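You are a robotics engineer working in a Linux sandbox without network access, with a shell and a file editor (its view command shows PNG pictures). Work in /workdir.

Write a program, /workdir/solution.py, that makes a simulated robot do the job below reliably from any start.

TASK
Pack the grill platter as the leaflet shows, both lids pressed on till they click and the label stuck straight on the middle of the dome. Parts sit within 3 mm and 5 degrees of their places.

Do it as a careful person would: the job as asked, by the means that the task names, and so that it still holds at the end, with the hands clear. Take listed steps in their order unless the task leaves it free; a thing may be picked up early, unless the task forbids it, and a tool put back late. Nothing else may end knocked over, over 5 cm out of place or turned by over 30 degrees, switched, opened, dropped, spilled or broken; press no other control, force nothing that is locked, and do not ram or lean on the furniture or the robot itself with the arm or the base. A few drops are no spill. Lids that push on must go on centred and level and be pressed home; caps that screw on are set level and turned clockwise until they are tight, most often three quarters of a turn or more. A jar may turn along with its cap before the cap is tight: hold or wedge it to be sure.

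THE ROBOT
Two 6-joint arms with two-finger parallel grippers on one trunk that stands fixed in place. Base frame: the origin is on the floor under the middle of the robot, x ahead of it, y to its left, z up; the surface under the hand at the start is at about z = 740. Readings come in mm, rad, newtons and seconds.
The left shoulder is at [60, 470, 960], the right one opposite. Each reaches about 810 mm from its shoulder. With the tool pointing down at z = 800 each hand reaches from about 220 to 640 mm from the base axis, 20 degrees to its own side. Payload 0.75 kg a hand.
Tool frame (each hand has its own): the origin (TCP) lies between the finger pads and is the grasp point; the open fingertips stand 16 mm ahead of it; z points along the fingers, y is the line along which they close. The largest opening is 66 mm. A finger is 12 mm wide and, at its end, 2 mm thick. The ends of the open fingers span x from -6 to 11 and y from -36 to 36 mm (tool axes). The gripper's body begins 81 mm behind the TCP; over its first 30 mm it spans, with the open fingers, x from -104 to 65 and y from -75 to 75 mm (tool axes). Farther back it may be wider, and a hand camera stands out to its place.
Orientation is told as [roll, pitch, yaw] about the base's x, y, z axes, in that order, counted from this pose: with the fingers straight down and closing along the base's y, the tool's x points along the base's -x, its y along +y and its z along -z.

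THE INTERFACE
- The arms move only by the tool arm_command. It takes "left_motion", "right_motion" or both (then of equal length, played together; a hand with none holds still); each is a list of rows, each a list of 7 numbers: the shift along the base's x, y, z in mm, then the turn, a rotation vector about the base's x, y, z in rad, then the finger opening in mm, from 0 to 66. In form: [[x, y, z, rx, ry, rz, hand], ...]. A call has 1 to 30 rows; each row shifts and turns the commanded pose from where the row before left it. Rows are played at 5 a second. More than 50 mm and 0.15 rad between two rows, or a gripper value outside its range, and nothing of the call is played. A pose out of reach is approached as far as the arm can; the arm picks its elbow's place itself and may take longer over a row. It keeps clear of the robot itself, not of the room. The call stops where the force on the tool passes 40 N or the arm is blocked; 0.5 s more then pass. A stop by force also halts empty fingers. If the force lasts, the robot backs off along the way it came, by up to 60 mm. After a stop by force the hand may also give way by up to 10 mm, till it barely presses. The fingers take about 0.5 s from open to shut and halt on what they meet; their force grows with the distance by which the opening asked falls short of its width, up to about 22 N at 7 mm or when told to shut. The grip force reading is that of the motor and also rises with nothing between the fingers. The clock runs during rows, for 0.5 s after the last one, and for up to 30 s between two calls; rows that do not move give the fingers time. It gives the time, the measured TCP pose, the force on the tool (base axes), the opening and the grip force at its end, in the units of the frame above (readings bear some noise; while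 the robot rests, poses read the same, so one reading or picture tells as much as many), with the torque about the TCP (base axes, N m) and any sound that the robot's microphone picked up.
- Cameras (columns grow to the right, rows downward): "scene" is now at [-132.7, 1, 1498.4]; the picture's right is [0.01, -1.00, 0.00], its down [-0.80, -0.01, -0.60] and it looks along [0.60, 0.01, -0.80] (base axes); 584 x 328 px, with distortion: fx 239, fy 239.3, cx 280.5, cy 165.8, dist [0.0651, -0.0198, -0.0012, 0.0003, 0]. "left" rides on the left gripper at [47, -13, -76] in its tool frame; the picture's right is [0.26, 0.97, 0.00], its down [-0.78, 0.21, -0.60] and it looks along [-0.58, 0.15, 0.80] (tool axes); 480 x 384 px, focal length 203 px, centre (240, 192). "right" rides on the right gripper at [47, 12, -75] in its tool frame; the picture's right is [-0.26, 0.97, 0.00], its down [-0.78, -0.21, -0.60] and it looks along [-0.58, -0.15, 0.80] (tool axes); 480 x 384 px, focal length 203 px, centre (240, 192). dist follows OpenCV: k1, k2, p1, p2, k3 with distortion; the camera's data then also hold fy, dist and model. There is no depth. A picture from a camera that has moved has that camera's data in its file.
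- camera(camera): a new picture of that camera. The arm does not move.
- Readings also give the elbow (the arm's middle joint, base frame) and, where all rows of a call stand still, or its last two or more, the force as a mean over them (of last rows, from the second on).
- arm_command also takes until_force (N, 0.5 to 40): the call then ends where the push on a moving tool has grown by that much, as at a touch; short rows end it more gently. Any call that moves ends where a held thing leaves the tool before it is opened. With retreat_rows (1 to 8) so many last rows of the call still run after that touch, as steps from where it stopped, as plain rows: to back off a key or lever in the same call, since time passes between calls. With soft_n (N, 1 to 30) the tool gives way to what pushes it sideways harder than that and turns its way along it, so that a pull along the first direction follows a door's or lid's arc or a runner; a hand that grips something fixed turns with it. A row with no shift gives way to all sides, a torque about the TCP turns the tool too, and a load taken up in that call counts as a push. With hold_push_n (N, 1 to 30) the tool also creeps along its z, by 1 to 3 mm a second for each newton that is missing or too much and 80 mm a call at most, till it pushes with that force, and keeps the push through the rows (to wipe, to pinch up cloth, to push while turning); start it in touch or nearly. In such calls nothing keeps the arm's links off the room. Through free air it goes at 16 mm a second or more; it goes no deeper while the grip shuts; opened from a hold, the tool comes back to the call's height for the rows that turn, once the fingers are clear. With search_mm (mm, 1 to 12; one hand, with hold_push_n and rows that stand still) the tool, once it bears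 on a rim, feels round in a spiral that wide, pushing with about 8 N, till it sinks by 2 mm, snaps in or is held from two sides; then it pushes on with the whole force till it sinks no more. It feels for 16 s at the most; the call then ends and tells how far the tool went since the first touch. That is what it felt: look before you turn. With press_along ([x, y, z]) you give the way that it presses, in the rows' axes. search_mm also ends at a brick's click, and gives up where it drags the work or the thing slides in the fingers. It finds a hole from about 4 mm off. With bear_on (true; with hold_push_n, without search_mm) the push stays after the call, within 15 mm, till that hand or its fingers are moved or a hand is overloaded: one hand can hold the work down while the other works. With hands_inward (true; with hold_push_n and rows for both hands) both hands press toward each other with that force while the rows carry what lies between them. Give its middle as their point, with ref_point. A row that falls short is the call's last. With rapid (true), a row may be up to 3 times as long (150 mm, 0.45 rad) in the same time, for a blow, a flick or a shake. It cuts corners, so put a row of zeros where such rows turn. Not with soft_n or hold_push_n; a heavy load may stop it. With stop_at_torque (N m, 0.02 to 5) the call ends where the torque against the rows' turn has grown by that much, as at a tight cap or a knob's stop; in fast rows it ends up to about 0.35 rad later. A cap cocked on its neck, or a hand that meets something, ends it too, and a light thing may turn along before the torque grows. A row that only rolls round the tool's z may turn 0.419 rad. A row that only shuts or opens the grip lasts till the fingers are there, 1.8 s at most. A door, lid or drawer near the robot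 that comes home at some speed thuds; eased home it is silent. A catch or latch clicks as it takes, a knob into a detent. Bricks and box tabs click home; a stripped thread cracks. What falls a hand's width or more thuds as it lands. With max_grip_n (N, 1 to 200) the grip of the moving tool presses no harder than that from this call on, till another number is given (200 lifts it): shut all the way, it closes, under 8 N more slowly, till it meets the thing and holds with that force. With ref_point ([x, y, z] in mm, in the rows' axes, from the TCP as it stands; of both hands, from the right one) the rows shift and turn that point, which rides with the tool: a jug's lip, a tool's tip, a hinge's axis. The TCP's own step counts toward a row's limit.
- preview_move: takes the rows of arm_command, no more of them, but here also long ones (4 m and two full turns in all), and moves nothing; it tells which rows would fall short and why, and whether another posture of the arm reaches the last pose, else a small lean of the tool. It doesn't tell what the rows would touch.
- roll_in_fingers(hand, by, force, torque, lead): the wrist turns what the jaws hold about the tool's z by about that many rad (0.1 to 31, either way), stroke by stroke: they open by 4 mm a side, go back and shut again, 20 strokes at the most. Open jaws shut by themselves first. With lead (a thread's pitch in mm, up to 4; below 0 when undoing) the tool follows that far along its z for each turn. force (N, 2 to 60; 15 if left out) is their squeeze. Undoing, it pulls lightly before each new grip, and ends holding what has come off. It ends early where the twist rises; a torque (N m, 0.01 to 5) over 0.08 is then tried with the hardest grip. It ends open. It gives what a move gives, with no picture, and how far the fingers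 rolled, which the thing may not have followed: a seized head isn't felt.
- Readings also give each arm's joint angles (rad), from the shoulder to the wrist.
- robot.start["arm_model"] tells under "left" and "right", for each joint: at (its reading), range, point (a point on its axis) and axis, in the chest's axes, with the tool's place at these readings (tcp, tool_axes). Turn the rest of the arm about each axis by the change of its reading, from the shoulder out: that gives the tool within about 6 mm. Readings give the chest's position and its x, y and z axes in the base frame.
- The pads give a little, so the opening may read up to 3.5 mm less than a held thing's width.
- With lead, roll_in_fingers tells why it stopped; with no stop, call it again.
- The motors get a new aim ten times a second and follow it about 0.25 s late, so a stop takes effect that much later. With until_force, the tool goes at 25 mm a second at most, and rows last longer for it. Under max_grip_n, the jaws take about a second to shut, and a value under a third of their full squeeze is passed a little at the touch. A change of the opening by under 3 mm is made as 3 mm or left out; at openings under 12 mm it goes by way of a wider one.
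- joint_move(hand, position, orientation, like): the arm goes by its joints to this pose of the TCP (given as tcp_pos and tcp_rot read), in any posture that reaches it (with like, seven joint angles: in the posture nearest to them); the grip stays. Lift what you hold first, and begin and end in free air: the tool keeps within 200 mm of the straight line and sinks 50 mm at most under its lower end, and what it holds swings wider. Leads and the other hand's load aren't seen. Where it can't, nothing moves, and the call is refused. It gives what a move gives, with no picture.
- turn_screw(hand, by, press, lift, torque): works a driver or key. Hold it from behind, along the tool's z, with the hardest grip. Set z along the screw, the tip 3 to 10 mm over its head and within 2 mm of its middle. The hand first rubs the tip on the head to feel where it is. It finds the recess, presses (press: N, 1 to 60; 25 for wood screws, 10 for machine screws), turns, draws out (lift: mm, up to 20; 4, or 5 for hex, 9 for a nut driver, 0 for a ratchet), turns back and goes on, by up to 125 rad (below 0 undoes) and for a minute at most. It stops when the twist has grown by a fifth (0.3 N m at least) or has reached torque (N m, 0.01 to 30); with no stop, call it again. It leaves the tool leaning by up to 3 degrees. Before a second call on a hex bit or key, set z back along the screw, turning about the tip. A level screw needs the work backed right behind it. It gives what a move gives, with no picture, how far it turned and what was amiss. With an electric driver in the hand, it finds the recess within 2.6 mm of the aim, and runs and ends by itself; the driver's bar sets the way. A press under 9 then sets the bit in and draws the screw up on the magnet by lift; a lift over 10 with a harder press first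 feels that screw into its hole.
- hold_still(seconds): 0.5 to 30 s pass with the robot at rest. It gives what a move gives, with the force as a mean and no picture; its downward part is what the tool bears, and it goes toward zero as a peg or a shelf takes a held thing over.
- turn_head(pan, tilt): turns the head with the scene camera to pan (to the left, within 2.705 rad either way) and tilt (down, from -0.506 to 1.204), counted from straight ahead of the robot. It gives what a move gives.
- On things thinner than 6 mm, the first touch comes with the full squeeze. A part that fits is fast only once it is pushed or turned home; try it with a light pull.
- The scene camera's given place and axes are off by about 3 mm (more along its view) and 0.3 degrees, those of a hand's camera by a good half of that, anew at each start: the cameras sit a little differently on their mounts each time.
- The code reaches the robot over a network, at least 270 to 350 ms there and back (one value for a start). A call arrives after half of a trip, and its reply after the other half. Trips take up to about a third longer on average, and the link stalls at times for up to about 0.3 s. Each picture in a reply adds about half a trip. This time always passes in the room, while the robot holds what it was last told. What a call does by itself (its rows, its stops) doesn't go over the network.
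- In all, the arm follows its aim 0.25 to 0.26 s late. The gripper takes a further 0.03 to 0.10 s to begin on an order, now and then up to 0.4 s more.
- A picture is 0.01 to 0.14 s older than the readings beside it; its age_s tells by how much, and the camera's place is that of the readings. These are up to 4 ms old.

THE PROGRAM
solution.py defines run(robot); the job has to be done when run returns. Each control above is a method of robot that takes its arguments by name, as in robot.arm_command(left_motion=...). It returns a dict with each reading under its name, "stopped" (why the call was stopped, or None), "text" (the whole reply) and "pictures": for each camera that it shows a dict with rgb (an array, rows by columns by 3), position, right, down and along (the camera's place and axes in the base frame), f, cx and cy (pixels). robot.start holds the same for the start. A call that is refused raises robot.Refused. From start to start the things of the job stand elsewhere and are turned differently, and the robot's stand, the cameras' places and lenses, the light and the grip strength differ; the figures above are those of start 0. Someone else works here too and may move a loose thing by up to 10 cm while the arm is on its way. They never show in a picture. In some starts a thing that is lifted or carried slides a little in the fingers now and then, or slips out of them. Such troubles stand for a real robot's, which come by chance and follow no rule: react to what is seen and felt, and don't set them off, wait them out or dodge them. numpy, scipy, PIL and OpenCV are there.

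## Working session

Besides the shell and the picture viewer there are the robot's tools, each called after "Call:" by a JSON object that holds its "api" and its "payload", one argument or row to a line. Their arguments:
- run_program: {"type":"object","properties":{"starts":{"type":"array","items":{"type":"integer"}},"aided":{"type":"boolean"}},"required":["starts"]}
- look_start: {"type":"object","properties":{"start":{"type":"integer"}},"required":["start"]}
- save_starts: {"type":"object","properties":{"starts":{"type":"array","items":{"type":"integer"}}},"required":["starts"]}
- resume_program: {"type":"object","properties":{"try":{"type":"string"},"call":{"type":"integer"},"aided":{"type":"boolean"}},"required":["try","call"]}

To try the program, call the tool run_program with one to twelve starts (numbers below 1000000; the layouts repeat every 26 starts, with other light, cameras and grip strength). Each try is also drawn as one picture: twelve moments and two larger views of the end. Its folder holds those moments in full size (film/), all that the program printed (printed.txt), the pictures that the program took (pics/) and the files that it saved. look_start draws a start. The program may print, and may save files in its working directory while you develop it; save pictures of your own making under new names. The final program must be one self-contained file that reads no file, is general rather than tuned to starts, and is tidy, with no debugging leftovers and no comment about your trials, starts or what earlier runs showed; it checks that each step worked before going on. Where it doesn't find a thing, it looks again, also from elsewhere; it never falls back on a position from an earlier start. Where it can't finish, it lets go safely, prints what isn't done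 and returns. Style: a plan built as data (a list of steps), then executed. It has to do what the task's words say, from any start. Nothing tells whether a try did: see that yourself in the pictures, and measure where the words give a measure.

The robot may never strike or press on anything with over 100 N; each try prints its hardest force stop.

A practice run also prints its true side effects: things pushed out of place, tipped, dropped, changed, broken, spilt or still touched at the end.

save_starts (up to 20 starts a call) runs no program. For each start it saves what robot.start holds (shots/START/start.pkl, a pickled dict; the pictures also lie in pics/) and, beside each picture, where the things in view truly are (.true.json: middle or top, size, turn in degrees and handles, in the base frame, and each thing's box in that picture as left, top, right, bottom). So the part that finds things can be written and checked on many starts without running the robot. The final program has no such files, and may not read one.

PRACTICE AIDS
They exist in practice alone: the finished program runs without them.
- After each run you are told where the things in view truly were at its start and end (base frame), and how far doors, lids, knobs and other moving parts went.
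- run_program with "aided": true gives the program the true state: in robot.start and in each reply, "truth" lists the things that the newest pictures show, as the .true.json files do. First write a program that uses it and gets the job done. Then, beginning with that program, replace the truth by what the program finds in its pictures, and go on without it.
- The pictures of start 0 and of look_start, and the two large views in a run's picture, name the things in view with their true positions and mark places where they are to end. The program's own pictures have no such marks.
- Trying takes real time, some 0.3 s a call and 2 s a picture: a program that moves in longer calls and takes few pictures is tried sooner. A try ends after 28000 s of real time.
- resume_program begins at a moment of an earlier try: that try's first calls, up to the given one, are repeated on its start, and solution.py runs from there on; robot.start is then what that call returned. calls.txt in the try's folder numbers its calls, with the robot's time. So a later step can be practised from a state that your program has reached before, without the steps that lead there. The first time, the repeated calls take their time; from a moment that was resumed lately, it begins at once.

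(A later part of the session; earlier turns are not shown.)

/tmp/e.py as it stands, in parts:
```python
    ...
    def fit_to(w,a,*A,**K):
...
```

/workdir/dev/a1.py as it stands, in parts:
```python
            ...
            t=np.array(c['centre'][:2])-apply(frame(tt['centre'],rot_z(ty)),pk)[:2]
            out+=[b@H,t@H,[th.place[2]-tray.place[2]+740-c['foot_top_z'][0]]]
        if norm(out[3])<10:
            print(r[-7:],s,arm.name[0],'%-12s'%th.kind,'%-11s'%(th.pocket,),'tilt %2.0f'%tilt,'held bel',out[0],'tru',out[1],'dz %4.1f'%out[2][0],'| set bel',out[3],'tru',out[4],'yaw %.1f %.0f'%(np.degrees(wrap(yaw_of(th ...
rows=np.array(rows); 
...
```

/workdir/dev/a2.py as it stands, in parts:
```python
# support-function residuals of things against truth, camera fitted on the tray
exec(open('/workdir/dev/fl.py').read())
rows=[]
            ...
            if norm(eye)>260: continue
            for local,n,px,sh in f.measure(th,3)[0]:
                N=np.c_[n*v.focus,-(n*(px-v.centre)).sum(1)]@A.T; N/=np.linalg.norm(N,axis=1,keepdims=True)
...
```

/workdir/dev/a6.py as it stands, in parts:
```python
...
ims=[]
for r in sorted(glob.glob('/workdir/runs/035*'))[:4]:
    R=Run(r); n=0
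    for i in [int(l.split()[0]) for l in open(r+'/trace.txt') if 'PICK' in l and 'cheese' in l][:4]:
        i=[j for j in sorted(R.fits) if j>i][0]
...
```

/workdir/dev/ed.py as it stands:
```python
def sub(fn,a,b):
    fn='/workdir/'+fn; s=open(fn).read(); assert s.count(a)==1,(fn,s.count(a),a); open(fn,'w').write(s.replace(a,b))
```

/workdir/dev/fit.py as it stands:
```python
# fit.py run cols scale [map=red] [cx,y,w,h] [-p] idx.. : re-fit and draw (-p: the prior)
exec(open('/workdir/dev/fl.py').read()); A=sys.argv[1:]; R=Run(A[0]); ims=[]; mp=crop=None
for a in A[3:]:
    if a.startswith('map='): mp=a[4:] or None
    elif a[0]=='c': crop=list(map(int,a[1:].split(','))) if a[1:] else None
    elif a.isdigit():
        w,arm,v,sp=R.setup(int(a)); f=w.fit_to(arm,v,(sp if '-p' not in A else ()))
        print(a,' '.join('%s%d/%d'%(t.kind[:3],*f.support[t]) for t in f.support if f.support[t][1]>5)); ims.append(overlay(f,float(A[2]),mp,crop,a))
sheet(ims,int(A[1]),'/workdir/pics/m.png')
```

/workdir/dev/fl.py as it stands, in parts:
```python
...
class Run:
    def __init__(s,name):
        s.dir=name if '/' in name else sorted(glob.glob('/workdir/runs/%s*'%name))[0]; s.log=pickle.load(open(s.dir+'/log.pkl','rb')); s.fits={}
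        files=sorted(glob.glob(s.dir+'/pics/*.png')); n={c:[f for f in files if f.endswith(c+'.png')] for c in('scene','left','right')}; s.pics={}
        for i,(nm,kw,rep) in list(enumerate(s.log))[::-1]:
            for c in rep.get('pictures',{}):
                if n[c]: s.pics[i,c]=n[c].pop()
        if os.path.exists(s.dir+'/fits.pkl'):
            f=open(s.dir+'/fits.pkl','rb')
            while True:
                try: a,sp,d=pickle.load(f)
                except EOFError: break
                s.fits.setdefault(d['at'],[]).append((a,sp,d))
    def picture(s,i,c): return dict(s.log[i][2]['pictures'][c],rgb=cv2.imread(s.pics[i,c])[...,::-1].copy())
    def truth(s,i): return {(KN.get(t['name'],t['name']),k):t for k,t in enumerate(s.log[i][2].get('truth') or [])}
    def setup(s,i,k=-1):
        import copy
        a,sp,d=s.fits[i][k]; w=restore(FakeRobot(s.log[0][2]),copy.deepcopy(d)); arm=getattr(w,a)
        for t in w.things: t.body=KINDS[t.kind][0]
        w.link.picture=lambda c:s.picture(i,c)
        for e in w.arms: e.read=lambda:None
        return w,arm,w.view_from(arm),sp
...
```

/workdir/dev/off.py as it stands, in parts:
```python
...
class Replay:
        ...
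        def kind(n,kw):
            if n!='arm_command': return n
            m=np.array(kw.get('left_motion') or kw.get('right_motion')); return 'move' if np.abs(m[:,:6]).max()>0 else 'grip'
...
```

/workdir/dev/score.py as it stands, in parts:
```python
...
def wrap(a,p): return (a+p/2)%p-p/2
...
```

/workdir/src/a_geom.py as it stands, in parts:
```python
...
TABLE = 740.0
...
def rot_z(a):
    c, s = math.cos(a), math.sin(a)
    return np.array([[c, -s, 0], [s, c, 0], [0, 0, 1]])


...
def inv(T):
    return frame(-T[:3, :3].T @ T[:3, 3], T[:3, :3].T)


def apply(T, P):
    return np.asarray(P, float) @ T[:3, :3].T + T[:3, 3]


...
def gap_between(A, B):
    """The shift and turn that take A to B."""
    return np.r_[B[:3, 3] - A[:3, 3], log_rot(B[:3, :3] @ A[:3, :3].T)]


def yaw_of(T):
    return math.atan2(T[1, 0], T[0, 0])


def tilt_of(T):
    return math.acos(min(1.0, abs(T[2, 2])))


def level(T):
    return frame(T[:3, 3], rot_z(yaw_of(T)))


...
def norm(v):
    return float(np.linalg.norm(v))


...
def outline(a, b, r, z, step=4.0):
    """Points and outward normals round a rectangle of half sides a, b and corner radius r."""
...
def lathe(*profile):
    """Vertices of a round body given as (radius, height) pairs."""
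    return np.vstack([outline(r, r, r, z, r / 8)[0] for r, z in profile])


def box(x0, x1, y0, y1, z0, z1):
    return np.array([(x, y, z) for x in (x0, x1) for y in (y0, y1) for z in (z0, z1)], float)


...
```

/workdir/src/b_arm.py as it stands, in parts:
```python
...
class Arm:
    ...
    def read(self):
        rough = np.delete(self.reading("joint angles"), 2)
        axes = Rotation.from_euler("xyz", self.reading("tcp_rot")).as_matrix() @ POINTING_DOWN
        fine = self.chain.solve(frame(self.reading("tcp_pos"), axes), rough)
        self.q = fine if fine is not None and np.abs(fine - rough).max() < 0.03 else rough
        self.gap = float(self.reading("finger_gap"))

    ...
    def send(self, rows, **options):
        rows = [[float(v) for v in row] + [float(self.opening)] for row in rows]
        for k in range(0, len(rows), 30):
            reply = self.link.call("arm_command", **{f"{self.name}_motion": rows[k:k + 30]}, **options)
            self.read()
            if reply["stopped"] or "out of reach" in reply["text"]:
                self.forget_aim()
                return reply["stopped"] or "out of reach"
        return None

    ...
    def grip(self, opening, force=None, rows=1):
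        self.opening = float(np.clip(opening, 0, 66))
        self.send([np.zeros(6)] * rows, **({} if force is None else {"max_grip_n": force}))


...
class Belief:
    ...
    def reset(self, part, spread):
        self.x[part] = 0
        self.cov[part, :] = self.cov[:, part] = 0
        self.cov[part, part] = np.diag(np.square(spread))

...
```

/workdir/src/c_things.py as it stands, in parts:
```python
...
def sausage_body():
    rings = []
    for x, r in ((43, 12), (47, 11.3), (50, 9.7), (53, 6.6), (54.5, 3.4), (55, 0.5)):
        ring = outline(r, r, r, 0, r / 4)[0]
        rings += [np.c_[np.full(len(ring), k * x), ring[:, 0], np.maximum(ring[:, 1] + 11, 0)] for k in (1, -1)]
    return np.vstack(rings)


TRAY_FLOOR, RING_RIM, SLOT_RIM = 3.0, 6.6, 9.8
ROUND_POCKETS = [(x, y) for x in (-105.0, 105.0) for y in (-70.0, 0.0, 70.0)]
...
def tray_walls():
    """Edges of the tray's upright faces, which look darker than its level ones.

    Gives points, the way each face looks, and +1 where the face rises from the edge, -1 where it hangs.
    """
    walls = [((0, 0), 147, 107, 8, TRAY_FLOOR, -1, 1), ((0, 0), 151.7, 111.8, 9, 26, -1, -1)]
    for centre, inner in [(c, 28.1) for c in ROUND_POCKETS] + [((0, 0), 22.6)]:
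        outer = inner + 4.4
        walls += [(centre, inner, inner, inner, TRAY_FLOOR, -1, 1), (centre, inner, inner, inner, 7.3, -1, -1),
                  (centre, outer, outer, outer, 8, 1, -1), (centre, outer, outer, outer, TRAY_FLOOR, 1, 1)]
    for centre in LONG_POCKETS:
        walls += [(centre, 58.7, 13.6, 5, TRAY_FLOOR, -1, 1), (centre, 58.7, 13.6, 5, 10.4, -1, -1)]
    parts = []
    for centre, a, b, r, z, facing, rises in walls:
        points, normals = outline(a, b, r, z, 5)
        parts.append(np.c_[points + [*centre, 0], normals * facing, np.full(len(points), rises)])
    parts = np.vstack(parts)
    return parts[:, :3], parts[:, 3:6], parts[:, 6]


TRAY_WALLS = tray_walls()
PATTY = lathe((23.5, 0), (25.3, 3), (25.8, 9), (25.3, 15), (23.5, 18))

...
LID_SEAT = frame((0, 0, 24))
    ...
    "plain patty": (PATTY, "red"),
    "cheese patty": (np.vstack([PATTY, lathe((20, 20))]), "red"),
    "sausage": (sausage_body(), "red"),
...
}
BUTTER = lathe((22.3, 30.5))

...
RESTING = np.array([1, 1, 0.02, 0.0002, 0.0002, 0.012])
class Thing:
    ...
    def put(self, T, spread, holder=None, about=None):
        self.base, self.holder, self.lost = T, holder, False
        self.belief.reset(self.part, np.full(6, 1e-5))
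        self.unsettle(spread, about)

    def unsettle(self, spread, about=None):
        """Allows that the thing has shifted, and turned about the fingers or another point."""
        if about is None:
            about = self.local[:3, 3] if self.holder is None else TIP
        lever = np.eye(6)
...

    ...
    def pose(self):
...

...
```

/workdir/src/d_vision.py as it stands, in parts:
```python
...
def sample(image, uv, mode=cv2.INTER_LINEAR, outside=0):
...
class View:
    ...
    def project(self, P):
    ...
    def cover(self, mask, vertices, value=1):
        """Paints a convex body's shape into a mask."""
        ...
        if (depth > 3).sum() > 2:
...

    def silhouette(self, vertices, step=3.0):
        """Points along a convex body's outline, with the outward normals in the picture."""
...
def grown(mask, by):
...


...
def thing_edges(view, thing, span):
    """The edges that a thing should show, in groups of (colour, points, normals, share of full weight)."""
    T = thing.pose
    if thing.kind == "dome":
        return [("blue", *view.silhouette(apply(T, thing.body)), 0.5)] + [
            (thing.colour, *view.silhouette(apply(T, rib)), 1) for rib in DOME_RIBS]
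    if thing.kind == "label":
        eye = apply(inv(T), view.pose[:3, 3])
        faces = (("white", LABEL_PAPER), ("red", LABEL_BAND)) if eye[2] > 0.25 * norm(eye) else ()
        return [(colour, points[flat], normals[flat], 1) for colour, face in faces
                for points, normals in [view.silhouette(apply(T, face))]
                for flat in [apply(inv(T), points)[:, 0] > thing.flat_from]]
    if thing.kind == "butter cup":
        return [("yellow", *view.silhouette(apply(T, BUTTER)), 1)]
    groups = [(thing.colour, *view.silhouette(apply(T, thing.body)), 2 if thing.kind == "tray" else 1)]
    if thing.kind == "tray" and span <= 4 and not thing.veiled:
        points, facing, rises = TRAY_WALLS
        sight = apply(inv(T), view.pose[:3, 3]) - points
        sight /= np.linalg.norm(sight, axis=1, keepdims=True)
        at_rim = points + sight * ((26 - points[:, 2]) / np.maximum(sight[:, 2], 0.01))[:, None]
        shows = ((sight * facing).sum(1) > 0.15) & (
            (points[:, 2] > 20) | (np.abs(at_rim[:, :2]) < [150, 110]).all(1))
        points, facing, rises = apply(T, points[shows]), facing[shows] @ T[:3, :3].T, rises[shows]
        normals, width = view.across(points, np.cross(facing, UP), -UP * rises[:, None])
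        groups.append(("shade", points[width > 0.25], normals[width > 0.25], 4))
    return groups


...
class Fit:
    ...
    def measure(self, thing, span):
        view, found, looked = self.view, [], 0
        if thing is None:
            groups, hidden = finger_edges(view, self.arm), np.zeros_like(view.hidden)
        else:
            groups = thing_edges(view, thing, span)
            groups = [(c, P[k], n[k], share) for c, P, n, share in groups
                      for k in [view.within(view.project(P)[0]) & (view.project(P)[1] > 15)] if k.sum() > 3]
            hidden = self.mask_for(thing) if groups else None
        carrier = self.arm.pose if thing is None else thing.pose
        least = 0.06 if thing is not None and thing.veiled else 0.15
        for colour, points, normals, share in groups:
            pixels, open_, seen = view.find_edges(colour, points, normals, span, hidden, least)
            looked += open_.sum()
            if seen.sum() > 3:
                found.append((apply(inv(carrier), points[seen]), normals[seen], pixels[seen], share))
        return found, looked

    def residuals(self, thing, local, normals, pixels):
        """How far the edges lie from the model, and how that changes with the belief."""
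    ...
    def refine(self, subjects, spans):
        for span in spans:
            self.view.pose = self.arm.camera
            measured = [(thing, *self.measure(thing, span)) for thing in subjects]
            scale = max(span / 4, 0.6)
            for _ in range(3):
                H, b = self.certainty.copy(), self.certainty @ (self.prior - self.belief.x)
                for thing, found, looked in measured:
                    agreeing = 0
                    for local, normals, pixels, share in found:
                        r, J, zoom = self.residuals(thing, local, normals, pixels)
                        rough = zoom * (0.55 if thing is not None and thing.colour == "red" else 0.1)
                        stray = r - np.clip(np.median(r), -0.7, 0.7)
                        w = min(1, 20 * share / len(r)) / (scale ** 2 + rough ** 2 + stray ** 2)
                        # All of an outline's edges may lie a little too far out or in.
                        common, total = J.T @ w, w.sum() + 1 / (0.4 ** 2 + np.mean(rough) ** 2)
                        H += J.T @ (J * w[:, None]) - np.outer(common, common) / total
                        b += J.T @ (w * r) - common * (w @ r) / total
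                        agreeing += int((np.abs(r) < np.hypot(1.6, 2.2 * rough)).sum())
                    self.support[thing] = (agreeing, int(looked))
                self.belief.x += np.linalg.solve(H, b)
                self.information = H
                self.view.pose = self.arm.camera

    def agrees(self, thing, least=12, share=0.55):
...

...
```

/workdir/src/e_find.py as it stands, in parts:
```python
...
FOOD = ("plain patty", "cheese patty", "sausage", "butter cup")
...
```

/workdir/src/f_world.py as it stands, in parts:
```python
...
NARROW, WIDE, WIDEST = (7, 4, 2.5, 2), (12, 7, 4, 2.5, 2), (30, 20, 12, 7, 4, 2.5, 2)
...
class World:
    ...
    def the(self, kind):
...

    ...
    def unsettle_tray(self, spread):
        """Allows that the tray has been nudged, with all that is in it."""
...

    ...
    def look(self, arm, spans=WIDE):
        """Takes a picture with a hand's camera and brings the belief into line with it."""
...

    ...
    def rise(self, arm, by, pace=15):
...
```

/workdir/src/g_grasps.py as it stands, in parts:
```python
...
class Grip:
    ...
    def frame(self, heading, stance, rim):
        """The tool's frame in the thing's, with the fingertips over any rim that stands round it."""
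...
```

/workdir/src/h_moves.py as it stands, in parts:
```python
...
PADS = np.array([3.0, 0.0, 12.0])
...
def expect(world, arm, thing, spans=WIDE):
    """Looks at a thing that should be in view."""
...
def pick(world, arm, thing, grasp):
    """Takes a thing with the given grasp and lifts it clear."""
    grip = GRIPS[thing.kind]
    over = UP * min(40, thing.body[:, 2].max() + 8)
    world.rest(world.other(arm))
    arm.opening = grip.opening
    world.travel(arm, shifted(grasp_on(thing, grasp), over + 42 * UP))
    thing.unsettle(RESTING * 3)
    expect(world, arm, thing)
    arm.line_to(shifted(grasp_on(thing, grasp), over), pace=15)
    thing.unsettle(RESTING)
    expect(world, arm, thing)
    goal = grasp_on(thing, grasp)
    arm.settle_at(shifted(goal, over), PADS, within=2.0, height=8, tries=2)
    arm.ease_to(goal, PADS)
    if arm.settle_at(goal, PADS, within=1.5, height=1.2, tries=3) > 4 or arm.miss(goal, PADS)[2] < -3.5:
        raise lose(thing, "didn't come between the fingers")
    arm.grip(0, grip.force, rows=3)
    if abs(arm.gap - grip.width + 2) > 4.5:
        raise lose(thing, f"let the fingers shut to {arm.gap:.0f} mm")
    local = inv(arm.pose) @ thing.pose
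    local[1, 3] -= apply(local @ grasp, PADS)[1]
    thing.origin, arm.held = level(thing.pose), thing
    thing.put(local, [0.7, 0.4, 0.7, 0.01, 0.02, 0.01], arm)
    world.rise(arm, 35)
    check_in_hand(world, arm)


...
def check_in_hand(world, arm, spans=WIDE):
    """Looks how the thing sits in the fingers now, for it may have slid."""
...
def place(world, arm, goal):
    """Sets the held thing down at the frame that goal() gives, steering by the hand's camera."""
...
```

View /workdir/pics/m.png

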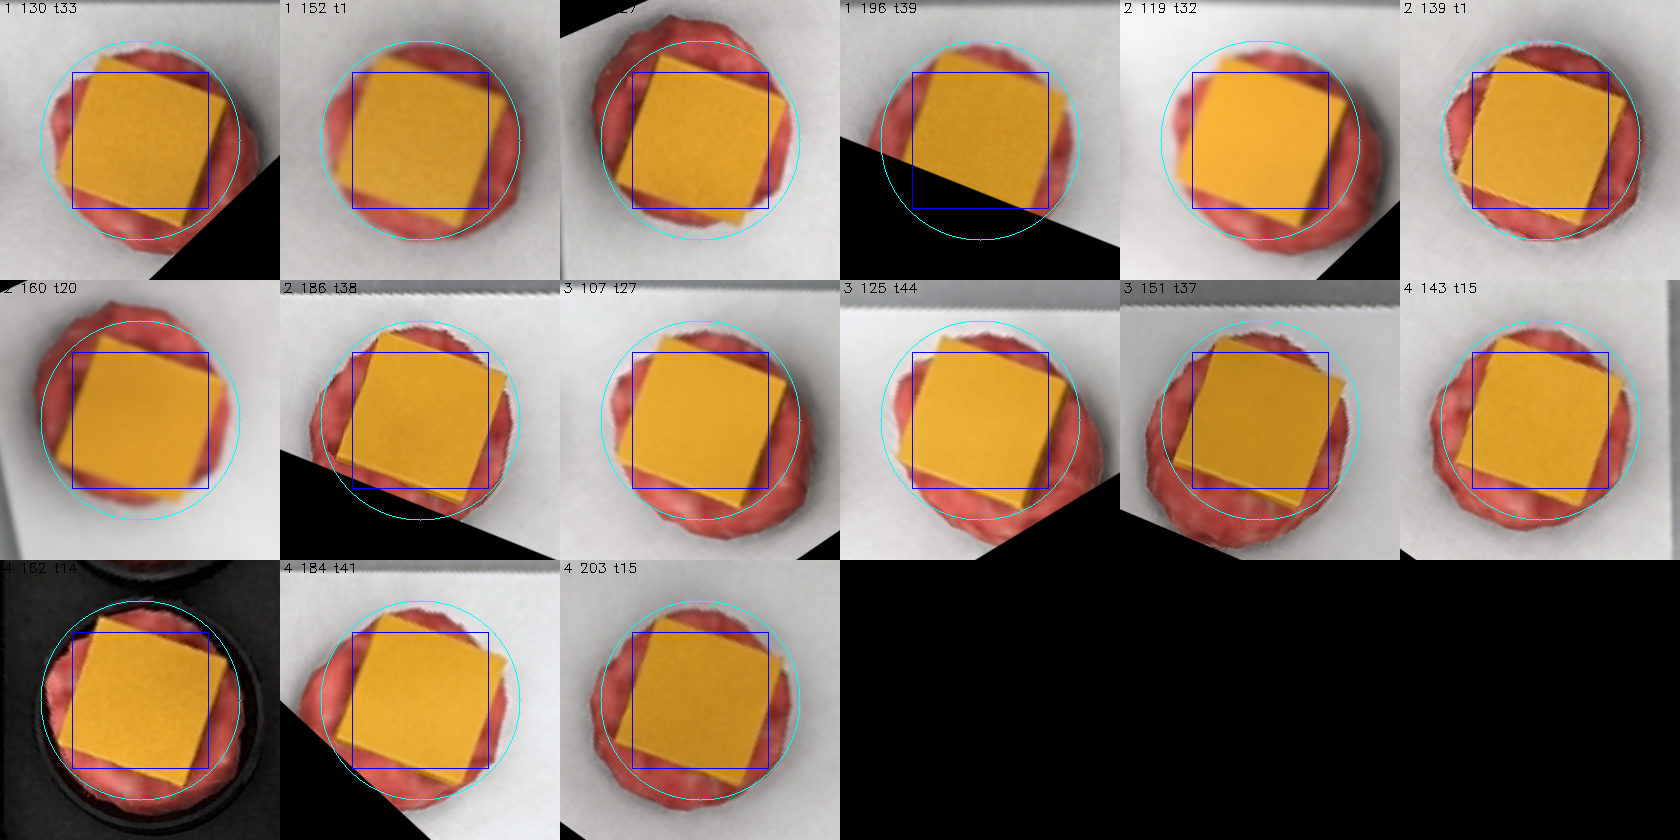

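```bash
cd /workdir; cp -r src /tmp/src_035; cat > dev/a7.py <<'E'
# replays the belief through every recorded pick+place with the current source
exec(open('/workdir/dev/fl.py').read())
np.set_printoptions(precision=1,suppress=True,linewidth=200,formatter={'float':lambda v:'%5.1f'%v})
from multiprocessing import Pool
cv2.setNumThreads(1)
kinds=sys.argv[1].split(','); V='-v' in sys.argv
def one(r):
    R=Run(r); idx=sorted(R.fits); rows=[]; L=[l.split() for l in open(r+'/trace.txt') if ' PICK ' in l or ' SET ' in l or 'TROUBLE' in l]
    for a,b in zip(L,L[1:]):
        if a[1]!='PICK' or b[1]!='SET' or not any(k in ' '.join(b) for k in kinds): continue
        lo,hi=int(a[0]),int(b[0]); looks=[i for i in idx if lo<i<=hi]
        w,arm,v,sp=R.setup(looks[0]); tray=w.the('tray')
        for t in w.things:
            if t.holder is None and t.kind in FOOD and abs(t.base[2,3]-743)<.1: t.base[2,3]=TABLE+TRAY_FLOOR
        for e in w.arms: del e.read
        d2=R.fits[looks[2]][0][2]; th=w.things[d2['held'][arm.name]]
        grip=[i for i in range(looks[1],looks[2]) if R.log[i][1].get('max_grip_n')][0]
        def at(i):
            w.link.readings=[R.log[j][2] for j in range(i+1) if 't' in R.log[j][2]][-1]; w.link.picture=lambda c:R.picture(i,c)
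            for e in w.arms: e.read()
        def errs(i):
            tr=R.truth(i); tt=[t for (n,_),t in tr.items() if n=='tray'][0]; c=min([t for (n,_),t in tr.items() if n==th.kind],key=lambda t:norm(np.array(t['centre'])-th.place))
            pk=[*(th.pocket or (0,0)),0]; b=(th.place-apply(tray.pose,pk))[:2]
            ty=math.radians(tt['yaw']); ty+=np.clip(wrap(yaw_of(tray.pose)-ty,math.pi),-.0087,.0087)*.5
            t=np.array(c['centre'][:2])-apply(frame(tt['centre'],rot_z(ty)),pk)[:2]
            head=arm.pose[:3,:3]@[0,1,0]; H=rot_z(math.atan2(head[1],head[0])-math.pi/2)[:2,:2]
            return np.r_[(t-b)@H,c['foot_top_z'][0]-th.place[2]],norm(t)
        try:
            at(looks[0]); expect(w,arm,th); at(looks[1]); th.unsettle(RESTING); expect(w,arm,th)
            at(grip); G=inv(th.pose)@arm.pose; G[:3,3]-=G[:3,1]*(apply(G,PADS)@G[:3,1])*(th.kind!='dome'); take_up(arm,th,G); kin=th.local
            for n,i in enumerate(looks[2:-1]):
                at(i)
                if n==1: w.unsettle_tray(2.0)
                f=check_in_hand(w,arm,WIDE if n<2 else NARROW)
            e1,_=errs(i); mv=gap_between(kin,th.local); sup=f.support[th]; keep=w.belief.x[th.part].copy(); w.belief.x[th.part]=0; e0,_=errs(i); w.belief.x[th.part]=keep
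            rel=[j for j in range(looks[-2],looks[-1]) if R.log[j][0]=='arm_command' and R.log[j][1][arm.name+'_motion'][0][6]>0][0]
            at(rel-1); T=level(th.pose); T[2,3]=TABLE+TRAY_FLOOR+LID_SEAT[2,3]*(th.kind=='cup lid'); arm.held=None; th.put(T,RESTING*[2.5,2.5,1,1,1,3]); w.unsettle_tray(.4); at(looks[-1]); f=w.look(arm); e2,off=errs(looks[-1])
        except Trouble as e: print(r[-7:],lo,'TROUBLE',e); continue
        if off<10:
            rows.append(np.r_[['pla','che','sau','but','cup'].index(th.kind[:3]),e0,e1,e2])
            if V: print(r[-7:],hi,arm.name[0],'%-12s'%th.kind,'tilt %2.0f'%np.degrees(tilt_of(arm.pose)),'kin',e0,'held',e1,'set',e2[:2],'moved',mv[:3],np.degrees(mv[3:]),sup,f.support[th])
    return rows
rows=np.array(sum(Pool(2).map(one,sorted(sum([glob.glob('/workdir/runs/%s*'%n) for n in sys.argv[2:] if n!='-v'],[]))),[]))
for k in sorted(set(rows[:,0])):
    x=rows[rows[:,0]==k]; print(['pla','che','sau','but','cup'][int(k)],len(x),*['%s mean %s sd %s |'%(n,x[:,a:b].mean(0),x[:,a:b].std(0)) for n,a,b in(('kin',1,4),('held',4,7),('set',7,9))])
E
cat > /tmp/ed1.py <<'E'
exec(open('/workdir/dev/ed.py').read())
sub('src/h_moves.py','''    local = inv(arm.pose) @ thing.pose
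    local[1, 3] -= apply(local @ grasp, PADS)[1]
    thing.origin, arm.held = level(thing.pose), thing
    thing.put(local, [0.7, 0.4, 0.7, 0.01, 0.02, 0.01], arm)
    world.rise(arm, 35)
    check_in_hand(world, arm)
''','''    take_up(arm, thing, grasp)
    world.rise(arm, 35)
    check_in_hand(world, arm)


def take_up(arm, thing, grasp):
    """Notes that the fingers have shut on a thing, which has brought it to their middle."""
    local = inv(arm.pose) @ thing.pose
    local[1, 3] -= apply(local @ grasp, PADS)[1]
    thing.origin, arm.held = level(thing.pose), thing
    thing.put(local, [0.7, 0.4, 0.7, 0.01, 0.02, 0.01], arm)
''')
E
python3 /tmp/ed1.py; export OMP_NUM_THREADS=1 OPENBLAS_NUM_THREADS=1; time python3 dev/a7.py patty,sausage,cup 035
cat > /tmp/ed1.py <<'E'
exec(open('/workdir/dev/ed.py').read())
sub('src/c_things.py','''    for x, r in ((43, 12), (47, 11.3), (50, 9.7), (53, 6.6), (54.5, 3.4), (55, 0.5)):
        ring = outline(r, r, r, 0, r / 4)[0]
        rings += [np.c_[np.full(len(ring), k * x), ring[:, 0], np.maximum(ring[:, 1] + 11, 0)] for k in (1, -1)]''',
'''    for x, r in ((10, 11.5), (30, 11.2), (43, 10.8), (48, 9.7), (51.5, 7.2), (55.3, 1.5)):
        ring = outline(r, r, r, 0, r / 4)[0]
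        rings += [np.c_[np.full(len(ring), k * x), ring[:, 0], ring[:, 1] + 11.3] for k in (1, -1)]''')
sub('src/c_things.py','TRAY_FLOOR, RING_RIM, SLOT_RIM = 3.0, 6.6, 9.8','TRAY_FLOOR, RING_RIM, SLOT_RIM = 3.3, 6.3, 9.5')
sub('src/c_things.py','walls = [((0, 0), 147, 107, 8, TRAY_FLOOR, -1, 1),','walls = [((0, 0), 147, 107, 8, 3, -1, 1),')
sub('src/c_things.py','[(centre, inner, inner, inner, TRAY_FLOOR, -1, 1),','[(centre, inner, inner, inner, 3, -1, 1),')
sub('src/c_things.py','(centre, outer, outer, outer, TRAY_FLOOR, 1, 1)]','(centre, outer, outer, outer, 3, 1, 1)]')
sub('src/c_things.py','[(centre, 58.7, 13.6, 5, TRAY_FLOOR, -1, 1),','[(centre, 58.7, 13.6, 5, 3, -1, 1),')
sub('src/c_things.py','PATTY = lathe((23.5, 0), (25.3, 3), (25.8, 9), (25.3, 15), (23.5, 18))',
'PATTY = lathe((23, 0), (24.8, 3), (25.6, 8.5), (25, 14), (23.3, 17.5))\nCHEESE = box(-17, 17, -17, 17, 17.5, 19.5) @ rot_z(0.35).T')
sub('src/c_things.py','(np.vstack([PATTY, lathe((20, 20))]), "red")','(np.vstack([PATTY, CHEESE]), "red")')
sub('src/c_things.py','BUTTER = lathe((22.3, 30.5))','BUTTER = lathe((22.3, 31))')
sub('src/d_vision.py','''    groups = [(thing.colour, *view.silhouette(apply(T, thing.body)), 2 if''','''    if thing.kind == "cheese patty":
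        points, normals = view.silhouette(apply(T, PATTY))
        covered = np.zeros_like(view.hidden)
        view.cover(covered, apply(T, CHEESE))
        bare = sample(grown(covered, 2), view.project(points)[0], cv2.INTER_NEAREST) == 0
        return [("red", points[bare], normals[bare], 1), ("yellow", *view.silhouette(apply(T, CHEESE)), 1)]
    groups = [(thing.colour, *view.silhouette(apply(T, thing.body)), 2 if''')
sub('src/d_vision.py','''normals[seen], pixels[seen], share))''','''normals[seen], pixels[seen], share,
                              0.55 if colour == "red" else 0.1))''')
sub('src/d_vision.py','for local, normals, pixels, share in found:','for local, normals, pixels, share, lumps in found:')
sub('src/d_vision.py','''rough = zoom * (0.55 if thing is not None and thing.colour == "red" else 0.1)''','''rough = zoom * lumps''')
sub('dev/fl.py','for local,n,px,sh in','for local,n,px,sh,_ in')
sub('dev/a2.py','for local,n,px,sh in','for local,n,px,sh,_ in')
E
python3 /tmp/ed1.py; python3 dev/a7.py patty,sausage,cup 035
```

```text
pla 19 kin mean [  0.2   0.1   0.3] sd [  1.0   0.5   1.6] | held mean [ -1.7  -0.1   1.5] sd [  1.2   0.5   0.9] | set mean [ -0.6   0.0] sd [  0.9   0.6] |
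che 18 kin mean [  1.1   0.0  -0.5] sd [  1.1   0.8   1.4] | held mean [ -2.3   0.1   2.0] sd [  1.2   0.8   1.3] | set mean [  0.0   0.3] sd [  1.2   0.7] |
sau 22 kin mean [  0.9  -0.1  -0.7] sd [  0.9   1.5   2.4] | held mean [ -0.4  -0.6   1.1] sd [  1.3   0.8   3.4] | set mean [ -0.2   0.1] sd [  0.6   0.4] |
but 4 kin mean [  0.3  -0.2  -0.7] sd [  0.7   0.1   0.6] | held mean [  0.1  -0.3  -1.0] sd [  0.8   0.2   0.3] | set mean [ -0.6  -0.3] sd [  0.6   0.2] |
cup 5 kin mean [  0.5  -0.2   1.0] sd [  1.1   0.3   1.2] | held mean [  0.8  -0.2  -0.3] sd [  0.2   0.4   0.9] | set mean [ -1.5  -0.1] sd [  1.4   0.4] |
pla 19 kin mean [  0.7   0.1  -0.5] sd [  0.9   0.4   1.5] | held mean [ -0.8   0.1   0.5] sd [  1.2   0.4   0.8] | set mean [ -0.4   0.1] sd [  0.9   0.6] |
che 18 kin mean [  0.8  -0.0  -0.6] sd [  0.9   0.8   1.4] | held mean [ -1.1   0.2   0.4] sd [  1.4   0.9   1.6] | set mean [  0.1   0.3] sd [  1.3   0.7] |
sau 22 kin mean [  1.0  -0.1  -1.0] sd [  0.8   1.5   2.4] | held mean [  0.7  -0.2  -1.3] sd [  0.6   0.5   2.0] | set mean [  0.4   0.2] sd [  0.5   0.4] |
but 4 kin mean [  0.6  -0.2  -0.4] sd [  0.7   0.1   0.6] | held mean [  0.3  -0.3  -0.4] sd [  0.8   0.2   0.2] | set mean [ -0.1  -0.2] sd [  0.5   0.2] |
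cup 5 kin mean [  0.5  -0.2   1.1] sd [  1.1   0.3   1.0] | held mean [  0.7  -0.2  -0.1] sd [  0.3   0.4   0.9] | set mean [ -1.3  -0.0] sd [  1.4   0.4] |
real	0m52.744s
user	1m29.930s
sys	0m0.440s
```

```bash
cd /workdir; export OMP_NUM_THREADS=1 OPENBLAS_NUM_THREADS=1; python3 dev/a7.py patty 035 -v | sort -k5,5 -k4,4 -k7,7n | cut -c1-200; grep -n "fit_to\|def " dev/fit.py; python3 dev/fit.py 035_start6 3 2.5 c120,90,240,200 131 133 137 140 142 147
```

```text
che 18 kin mean [  0.8  -0.0  -0.6] sd [  0.9   0.8   1.4] | held mean [ -1.1   0.2   0.4] sd [  1.4   0.9   1.6] | set mean [  0.1   0.3] sd [  1.3   0.7] |
pla 19 kin mean [  0.7   0.1  -0.5] sd [  0.9   0.4   1.5] | held mean [ -0.8   0.1   0.5] sd [  1.2   0.4   0.8] | set mean [ -0.4   0.1] sd [  0.9   0.6] |
_start4 180 l cheese patty tilt 11 kin [ -1.1  -1.4  -0.7] held [ -3.1  -1.5   2.8] set [  0.9  -0.3] moved [ -1.2   0.1   3.8] [  0.4  -1.5  -0.3] (132, 142) (137, 138)
_start4 222 r cheese patty tilt 15 kin [ -0.3  -1.3   1.8] held [  0.1  -1.0   3.4] set [  1.3  -0.8] moved [  0.9  -0.3   1.5] [  0.5   0.8   0.3] (149, 150) (150, 150)
_start6 129 l cheese patty tilt 15 kin [  1.3   0.1  -2.1] held [ -1.8  -0.3   1.2] set [ -0.1  -0.4] moved [ -2.1   0.4   4.0] [  0.8  -2.5   0.6] (125, 133) (135, 145)
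_start5 119 l cheese patty tilt 18 kin [  1.5   1.0  -2.2] held [ -1.1   0.8   0.3] set [ -0.4   1.1] moved [ -1.8   0.2   3.1] [  1.2  -2.1   0.5] (133, 134) (148, 149)
_start2 181 l cheese patty tilt 21 kin [ -0.2   0.7   0.1] held [ -0.3   0.8   0.1] set [ -1.1   1.1] moved [ -0.1  -0.1   0.1] [  0.5   1.5   0.3] (118, 125) (135, 141)
_start3 122 l cheese patty tilt 23 kin [  1.9   0.3  -1.1] held [  0.9   0.3  -0.7] set [  1.0   1.2] moved [ -0.7   0.0   0.7] [  1.2  -1.6   0.0] (103, 114) (139, 141)
_start1 148 l cheese patty tilt 28 kin [  2.0  -0.3  -1.6] held [ -0.8  -0.2  -0.9] set [  0.1   0.1] moved [ -2.1  -0.1   1.9] [  0.8   1.1  -0.1] (95, 119) (137, 155)
_start5 172 r cheese patty tilt 28 kin [  1.1   0.1   0.9] held [ -1.4   0.5   1.7] set [  1.4  -0.3] moved [ -1.9  -0.4   1.9] [  0.8  -1.3  -1.1] (127, 137) (163, 168)
_start1 191 l cheese patty tilt 29 kin [ -0.0   1.0  -1.7] held [  0.0   1.4  -0.8] set [ -0.5   1.1] moved [  0.5  -0.4   0.7] [  0.3   1.0  -0.1] (124, 130) (157, 157)
_start2 135 l cheese patty tilt 29 kin [  1.3  -0.7  -1.1] held [  0.6  -0.7  -1.8] set [ -0.1   0.3] moved [ -1.0  -0.0  -0.3] [  0.3   1.1  -0.1] (93, 113) (138, 155)
_start6 147 l cheese patty tilt 33 kin [  0.8   1.6  -2.6] held [ -2.8   1.4  -2.1] set [ -2.4   0.8] moved [ -2.7   0.2   2.2] [  0.5   1.3   0.2] (73, 105) (135, 153)
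_start5 135 l cheese patty tilt 34 kin [  0.6  -0.5  -1.5] held [ -2.3  -0.7  -0.9] set [ -2.3   0.8] moved [ -2.1   0.2   2.1] [  1.1  -2.5   0.4] (114, 119) (145, 160)
_start1 216 r cheese patty tilt 36 kin [ -0.1  -1.2   1.7] held [ -1.7  -0.8   1.0] set [  0.6  -0.4] moved [ -1.7  -0.4   0.3] [  0.7  -1.0  -0.8] (89, 112) (125, 151)
_start2 205 r cheese patty tilt 36 kin [  1.7  -0.7   0.3] held [ -2.6  -0.0   1.8] set [  0.9  -0.3] moved [ -2.6  -0.7   3.7] [  0.5  -1.5  -0.6] (101, 118) (144, 162)
_start3 174 r cheese patty tilt 36 kin [  0.4   0.0   1.6] held [ -3.0   0.6   2.0] set [  1.1   0.3] moved [ -2.6  -0.6   2.3] [  0.7  -1.6  -0.8] (103, 112) (147, 149)
_start6 188 r cheese patty tilt 36 kin [  0.6   0.9   0.4] held [ -2.6   1.8   2.0] set [  0.9   0.8] moved [ -1.6  -0.9   3.2] [  0.0  -1.5  -1.5] (97, 123) (159, 169)
_start4 201 r cheese patty tilt 41 kin [  2.2  -0.2  -1.1] held [  1.8  -0.3  -0.2] set [  2.0  -1.4] moved [  0.3   0.1   1.0] [  0.4  -0.2  -0.3] (99, 116) (143, 166)
_start3 147 l cheese patty tilt 42 kin [  1.5   0.2  -2.7] held [ -0.5   0.5  -1.7] set [ -1.9   0.8] moved [ -0.9  -0.3   2.0] [ -0.1   1.4  -1.1] (77, 101) (128, 148)
_start3 35 l plain patty  tilt 12 kin [  2.5  -0.2  -1.5] held [ -0.1  -0.4   0.3] set [  0.7   0.0] moved [ -2.2   0.1   2.2] [  0.2  -5.5  -0.0] (80, 80) (84, 84)
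_start4 81 l plain patty  tilt 14 kin [  0.5  -0.4   0.2] held [  0.3  -0.4   0.6] set [  0.1  -0.2] moved [ -0.1  -0.0   0.5] [  0.3  -1.4  -0.1] (83, 83) (87, 87)
_start5 35 l plain patty  tilt 14 kin [  1.2  -0.8   0.3] held [  0.5  -0.8   0.4] set [  0.2   0.3] moved [ -0.7  -0.0   0.2] [  0.1  -1.8  -0.0] (83, 83) (88, 88)
_start6 112 l plain patty  tilt 14 kin [  1.4   0.4   1.5] held [ -1.4   0.2   2.6] set [ -0.3   0.5] moved [ -2.6   0.2   1.7] [  0.6  -2.6  -0.1] (83, 83) (88, 88)
_start2 117 l plain patty  tilt 15 kin [ -0.3   0.2  -0.8] held [ -0.7   0.1  -0.8] set [ -1.4   0.2] moved [ -0.4   0.1   0.1] [  0.1   0.1  -0.0] (79, 79) (82, 84)
_start6 39 l plain patty  tilt 15 kin [ -0.1   0.2   0.2] held [ -0.5   0.1   0.3] set [ -0.6   0.3] moved [ -0.3   0.0   0.2] [  0.0  -0.2  -0.0] (78, 78) (87, 87)
_start1 128 l plain patty  tilt 18 kin [  0.7   0.9  -5.7] held [ -0.1   0.9   0.8] set [ -0.8   1.5] moved [  1.0  -0.2   6.5] [  0.4   2.2  -0.1] (88, 88) (88, 88)
_start2 49 l plain patty  tilt 18 kin [  0.8  -0.2   1.2] held [ -0.2  -0.5   0.7] set [  0.2  -0.4] moved [ -1.1   0.3  -0.1] [  0.1  -1.3  -0.0] (80, 80) (87, 87)
_start1 37 l plain patty  tilt 19 kin [  0.3  -0.2   0.5] held [ -0.6  -0.3   0.8] set [ -0.9  -0.7] moved [ -0.8   0.1   0.6] [  0.0  -2.6   0.0] (86, 88) (93, 93)
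_start5 99 l plain patty  tilt 22 kin [ -0.9  -0.3   0.0] held [ -0.8  -0.2   0.4] set [ -0.8   0.4] moved [  0.2  -0.1   0.3] [  0.2   0.3  -0.1] (83, 83) (92, 92)
_start3 105 l plain patty  tilt 23 kin [  1.4   0.3   0.0] held [ -0.6   0.6   0.7] set [  0.0  -0.2] moved [ -1.6  -0.3   1.3] [  0.1   1.4  -0.1] (77, 77) (88, 88)
_start4 139 l plain patty  tilt 25 kin [  0.8   0.6   0.2] held [  0.1   0.4   0.5] set [ -0.1   0.8] moved [ -0.5   0.2   0.6] [ -0.2  -2.5   0.1] (83, 84) (94, 94)
_start6 64 l plain patty  tilt 29 kin [  0.8   0.9  -0.5] held [ -2.7   0.5   0.7] set [ -2.1   0.1] moved [ -2.5   0.4   2.8] [ -0.3  -3.6   0.2] (76, 76) (93, 93)
_start5 56 l plain patty  tilt 31 kin [  1.0   0.4  -0.2] held [  0.2   0.4  -0.5] set [ -1.1  -0.4] moved [ -0.8  -0.0   0.1] [ -0.2  -0.7   0.1] (81, 81) (99, 99)
_start4 115 r plain patty  tilt 32 kin [  1.9   0.4  -0.1] held [  1.9   0.4   1.0] set [  2.0  -0.6] moved [  0.6   0.0   0.8] [  0.2  -0.4  -0.1] (85, 85) (97, 102)
_start4 37 l plain patty  tilt 33 kin [  2.3  -0.1  -2.5] held [ -2.3  -0.1   0.6] set [  0.3  -0.8] moved [ -2.2   0.0   5.1] [ -0.1  -5.0   0.1] (77, 77) (80, 95)
_start1 78 l plain patty  tilt 35 kin [ -0.8   0.6   0.2] held [ -3.0   0.4   1.1] set [ -0.9   0.7] moved [ -1.3   0.3   2.1] [ -0.0  -3.4   0.1] (82, 85) (99, 106)
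_start2 74 l plain patty  tilt 35 kin [  0.1   0.3  -1.3] held [ -2.2   0.1  -0.9] set [ -1.2   0.5] moved [ -1.6   0.2   1.6] [ -0.3  -2.4   0.2] (73, 73) (92, 95)
_start3 58 l plain patty  tilt 35 kin [  0.4  -0.4  -1.4] held [ -2.3  -0.5  -0.3] set [ -1.7  -0.3] moved [ -1.7   0.1   2.5] [ -0.4  -2.2   0.3] (73, 73) (94, 95)
7:        w,arm,v,sp=R.setup(int(a)); f=w.fit_to(arm,v,(sp if '-p' not in A else ()))
131 fee73/73 lab69/69 che84/84 che136/136 cup52/52
133 fee41/42 che40/40 che143/147 cup46/46Traceback (most recent call last):
  File "/workdir/dev/fit.py", line 7, in <module>
    w,arm,v,sp=R.setup(int(a)); f=w.fit_to(arm,v,(sp if '-p' not in A else ()))
               ~~~~~~~^^^^^^^^
  File "<string>", line 21, in setup
KeyError: 137
```

```bash
cd /workdir; export OMP_NUM_THREADS=1 OPENBLAS_NUM_THREADS=1; cat > dev/a8.py <<'E'
# size of the cheese / patty outlines after fitting (mean outward residual in px and mm) by distance and holder
exec(open('/workdir/dev/fl.py').read())
from multiprocessing import Pool
cv2.setNumThreads(1)
def one(r):
    R=Run(r); rows=[]
    for i in sorted(R.fits)[:75]:
        w,arm,v,sp=R.setup(i,0)
        for t in w.things:
            if t.kind.endswith('patty') and t.holder is None: t.unsettle(RESTING*3)
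        if arm.held: w.belief.reset(arm.held.part,[.3,.3,.3,.01,.01,.03])
        f=w.fit_to(arm,v,sp)
        for th in w.things:
            if th.kind not in FOOD[:3] or not f.agrees(th,40): continue
            for local,n,px,sh,lump in f.measure(th,3)[0]:
                if len(local)<25 or norm(n.mean(0))>.35: continue
                res,J,zoom=f.residuals(th,local,n,px); A=np.c_[np.ones(len(n)),n]; c=np.linalg.lstsq(A,res,rcond=None)[0]
                rows.append((FOOD.index(th.kind),lump,th.holder is not None,zoom.mean(),c[0],c[0]/zoom.mean(),int(r[-1]),arm is w.left))
    return rows
S=np.array(sum(Pool(2).map(one,sorted(glob.glob('/workdir/runs/035*'))),[]))
for k,l in((0,.55),(1,.55),(1,.1),(2,.55)):
    for h,lo,hi in((0,.5,.9),(0,.9,1.3),(0,1.3,1.7),(0,1.7,3),(1,0,4)):
        m=(S[:,0]==k)&(S[:,1]==l)&(S[:,2]==h)&(S[:,3]>lo)&(S[:,3]<hi)
        if m.sum(): print(FOOD[k],l,'held',h,'zoom %.1f n %d px %.2f (%.2f) mm %.2f'%(S[m,3].mean(),m.sum(),np.median(S[m,4]),S[m,4].std(),np.median(S[m,5])),' by start',' '.join('%.2f'%np.median(S[m&(S[:,6]==s),4]) for s in range(1,7) if (m&(S[:,6]==s)).any()))
E
python3 dev/a8.py;  python3 dev/fit.py 035_start6 3 2.5 c120,90,240,200 133 136 139 141 147 123
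```

```text
plain patty 0.55 held 0 zoom 1.1 n 40 px -0.05 (0.27) mm -0.04  by start -0.04 -0.13 -0.14 -0.13 -0.06 -0.03
plain patty 0.55 held 0 zoom 1.5 n 46 px 0.15 (0.29) mm 0.09  by start 0.04 0.22 0.15 0.05 0.16 0.20
plain patty 0.55 held 0 zoom 1.8 n 38 px 0.13 (0.34) mm 0.08  by start 0.11 0.12 0.12 0.10 0.18 0.33
plain patty 0.55 held 1 zoom 2.1 n 80 px -0.07 (0.51) mm -0.03  by start 0.38 0.18 -0.07 -0.23 0.07 -0.57
cheese patty 0.55 held 0 zoom 0.8 n 1 px 0.42 (0.00) mm 0.53  by start 0.42
cheese patty 0.55 held 0 zoom 1.1 n 16 px 0.07 (0.38) mm 0.06  by start 0.03 -0.13 0.35 -0.10 0.11 0.02
cheese patty 0.55 held 0 zoom 1.5 n 33 px 0.13 (0.26) mm 0.08  by start 0.23 0.19 0.09 0.10 0.04 0.16
cheese patty 0.55 held 0 zoom 1.9 n 42 px 0.24 (0.37) mm 0.14  by start 0.36 0.24 0.34 0.06 0.17 0.27
cheese patty 0.55 held 1 zoom 2.1 n 19 px -0.11 (0.44) mm -0.05  by start 0.49 0.10 -0.20
cheese patty 0.1 held 0 zoom 0.8 n 38 px -0.37 (0.12) mm -0.45  by start -0.37 -0.46 -0.35 -0.23 -0.32 -0.35
cheese patty 0.1 held 0 zoom 1.1 n 74 px -0.46 (0.21) mm -0.45  by start -0.43 -0.53 -0.38 -0.49 -0.46 -0.53
cheese patty 0.1 held 0 zoom 1.5 n 48 px -0.55 (0.19) mm -0.37  by start -0.49 -0.48 -0.72 -0.64 -0.68 -0.60
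cheese patty 0.1 held 0 zoom 1.9 n 51 px -0.60 (0.22) mm -0.33  by start -0.49 -0.74 -0.54 -0.73 -0.52 -0.73
cheese patty 0.1 held 1 zoom 2.2 n 76 px -0.95 (0.32) mm -0.43  by start -0.58 -1.09 -0.89 -1.17 -0.82 -0.95
sausage 0.55 held 0 zoom 0.8 n 28 px -0.45 (0.14) mm -0.52  by start -0.48 -0.64 -0.40 -0.28 -0.42 -0.43
sausage 0.55 held 0 zoom 1.0 n 37 px -0.37 (0.24) mm -0.34  by start -0.34 -0.63 -0.43 -0.18 -0.30 -0.42
sausage 0.55 held 0 zoom 1.5 n 79 px -0.15 (0.47) mm -0.09  by start -0.37 -0.15 0.40 -0.13 -0.36 -0.27
sausage 0.55 held 0 zoom 1.9 n 43 px -0.17 (0.41) mm -0.08  by start -0.29 -0.28 0.31 0.19 -0.16 -0.05
sausage 0.55 held 1 zoom 2.6 n 55 px -0.35 (0.63) mm -0.14  by start -0.35 -0.06 -0.14 0.79 -1.41 -0.49
133 fee41/42 che40/40 che143/147 cup46/46Traceback (most recent call last):
  File "/workdir/dev/fit.py", line 7, in <module>
    w,arm,v,sp=R.setup(int(a)); f=w.fit_to(arm,v,(sp if '-p' not in A else ()))
               ~~~~~~~^^^^^^^^
  File "<string>", line 21, in setup
KeyError: 136
```

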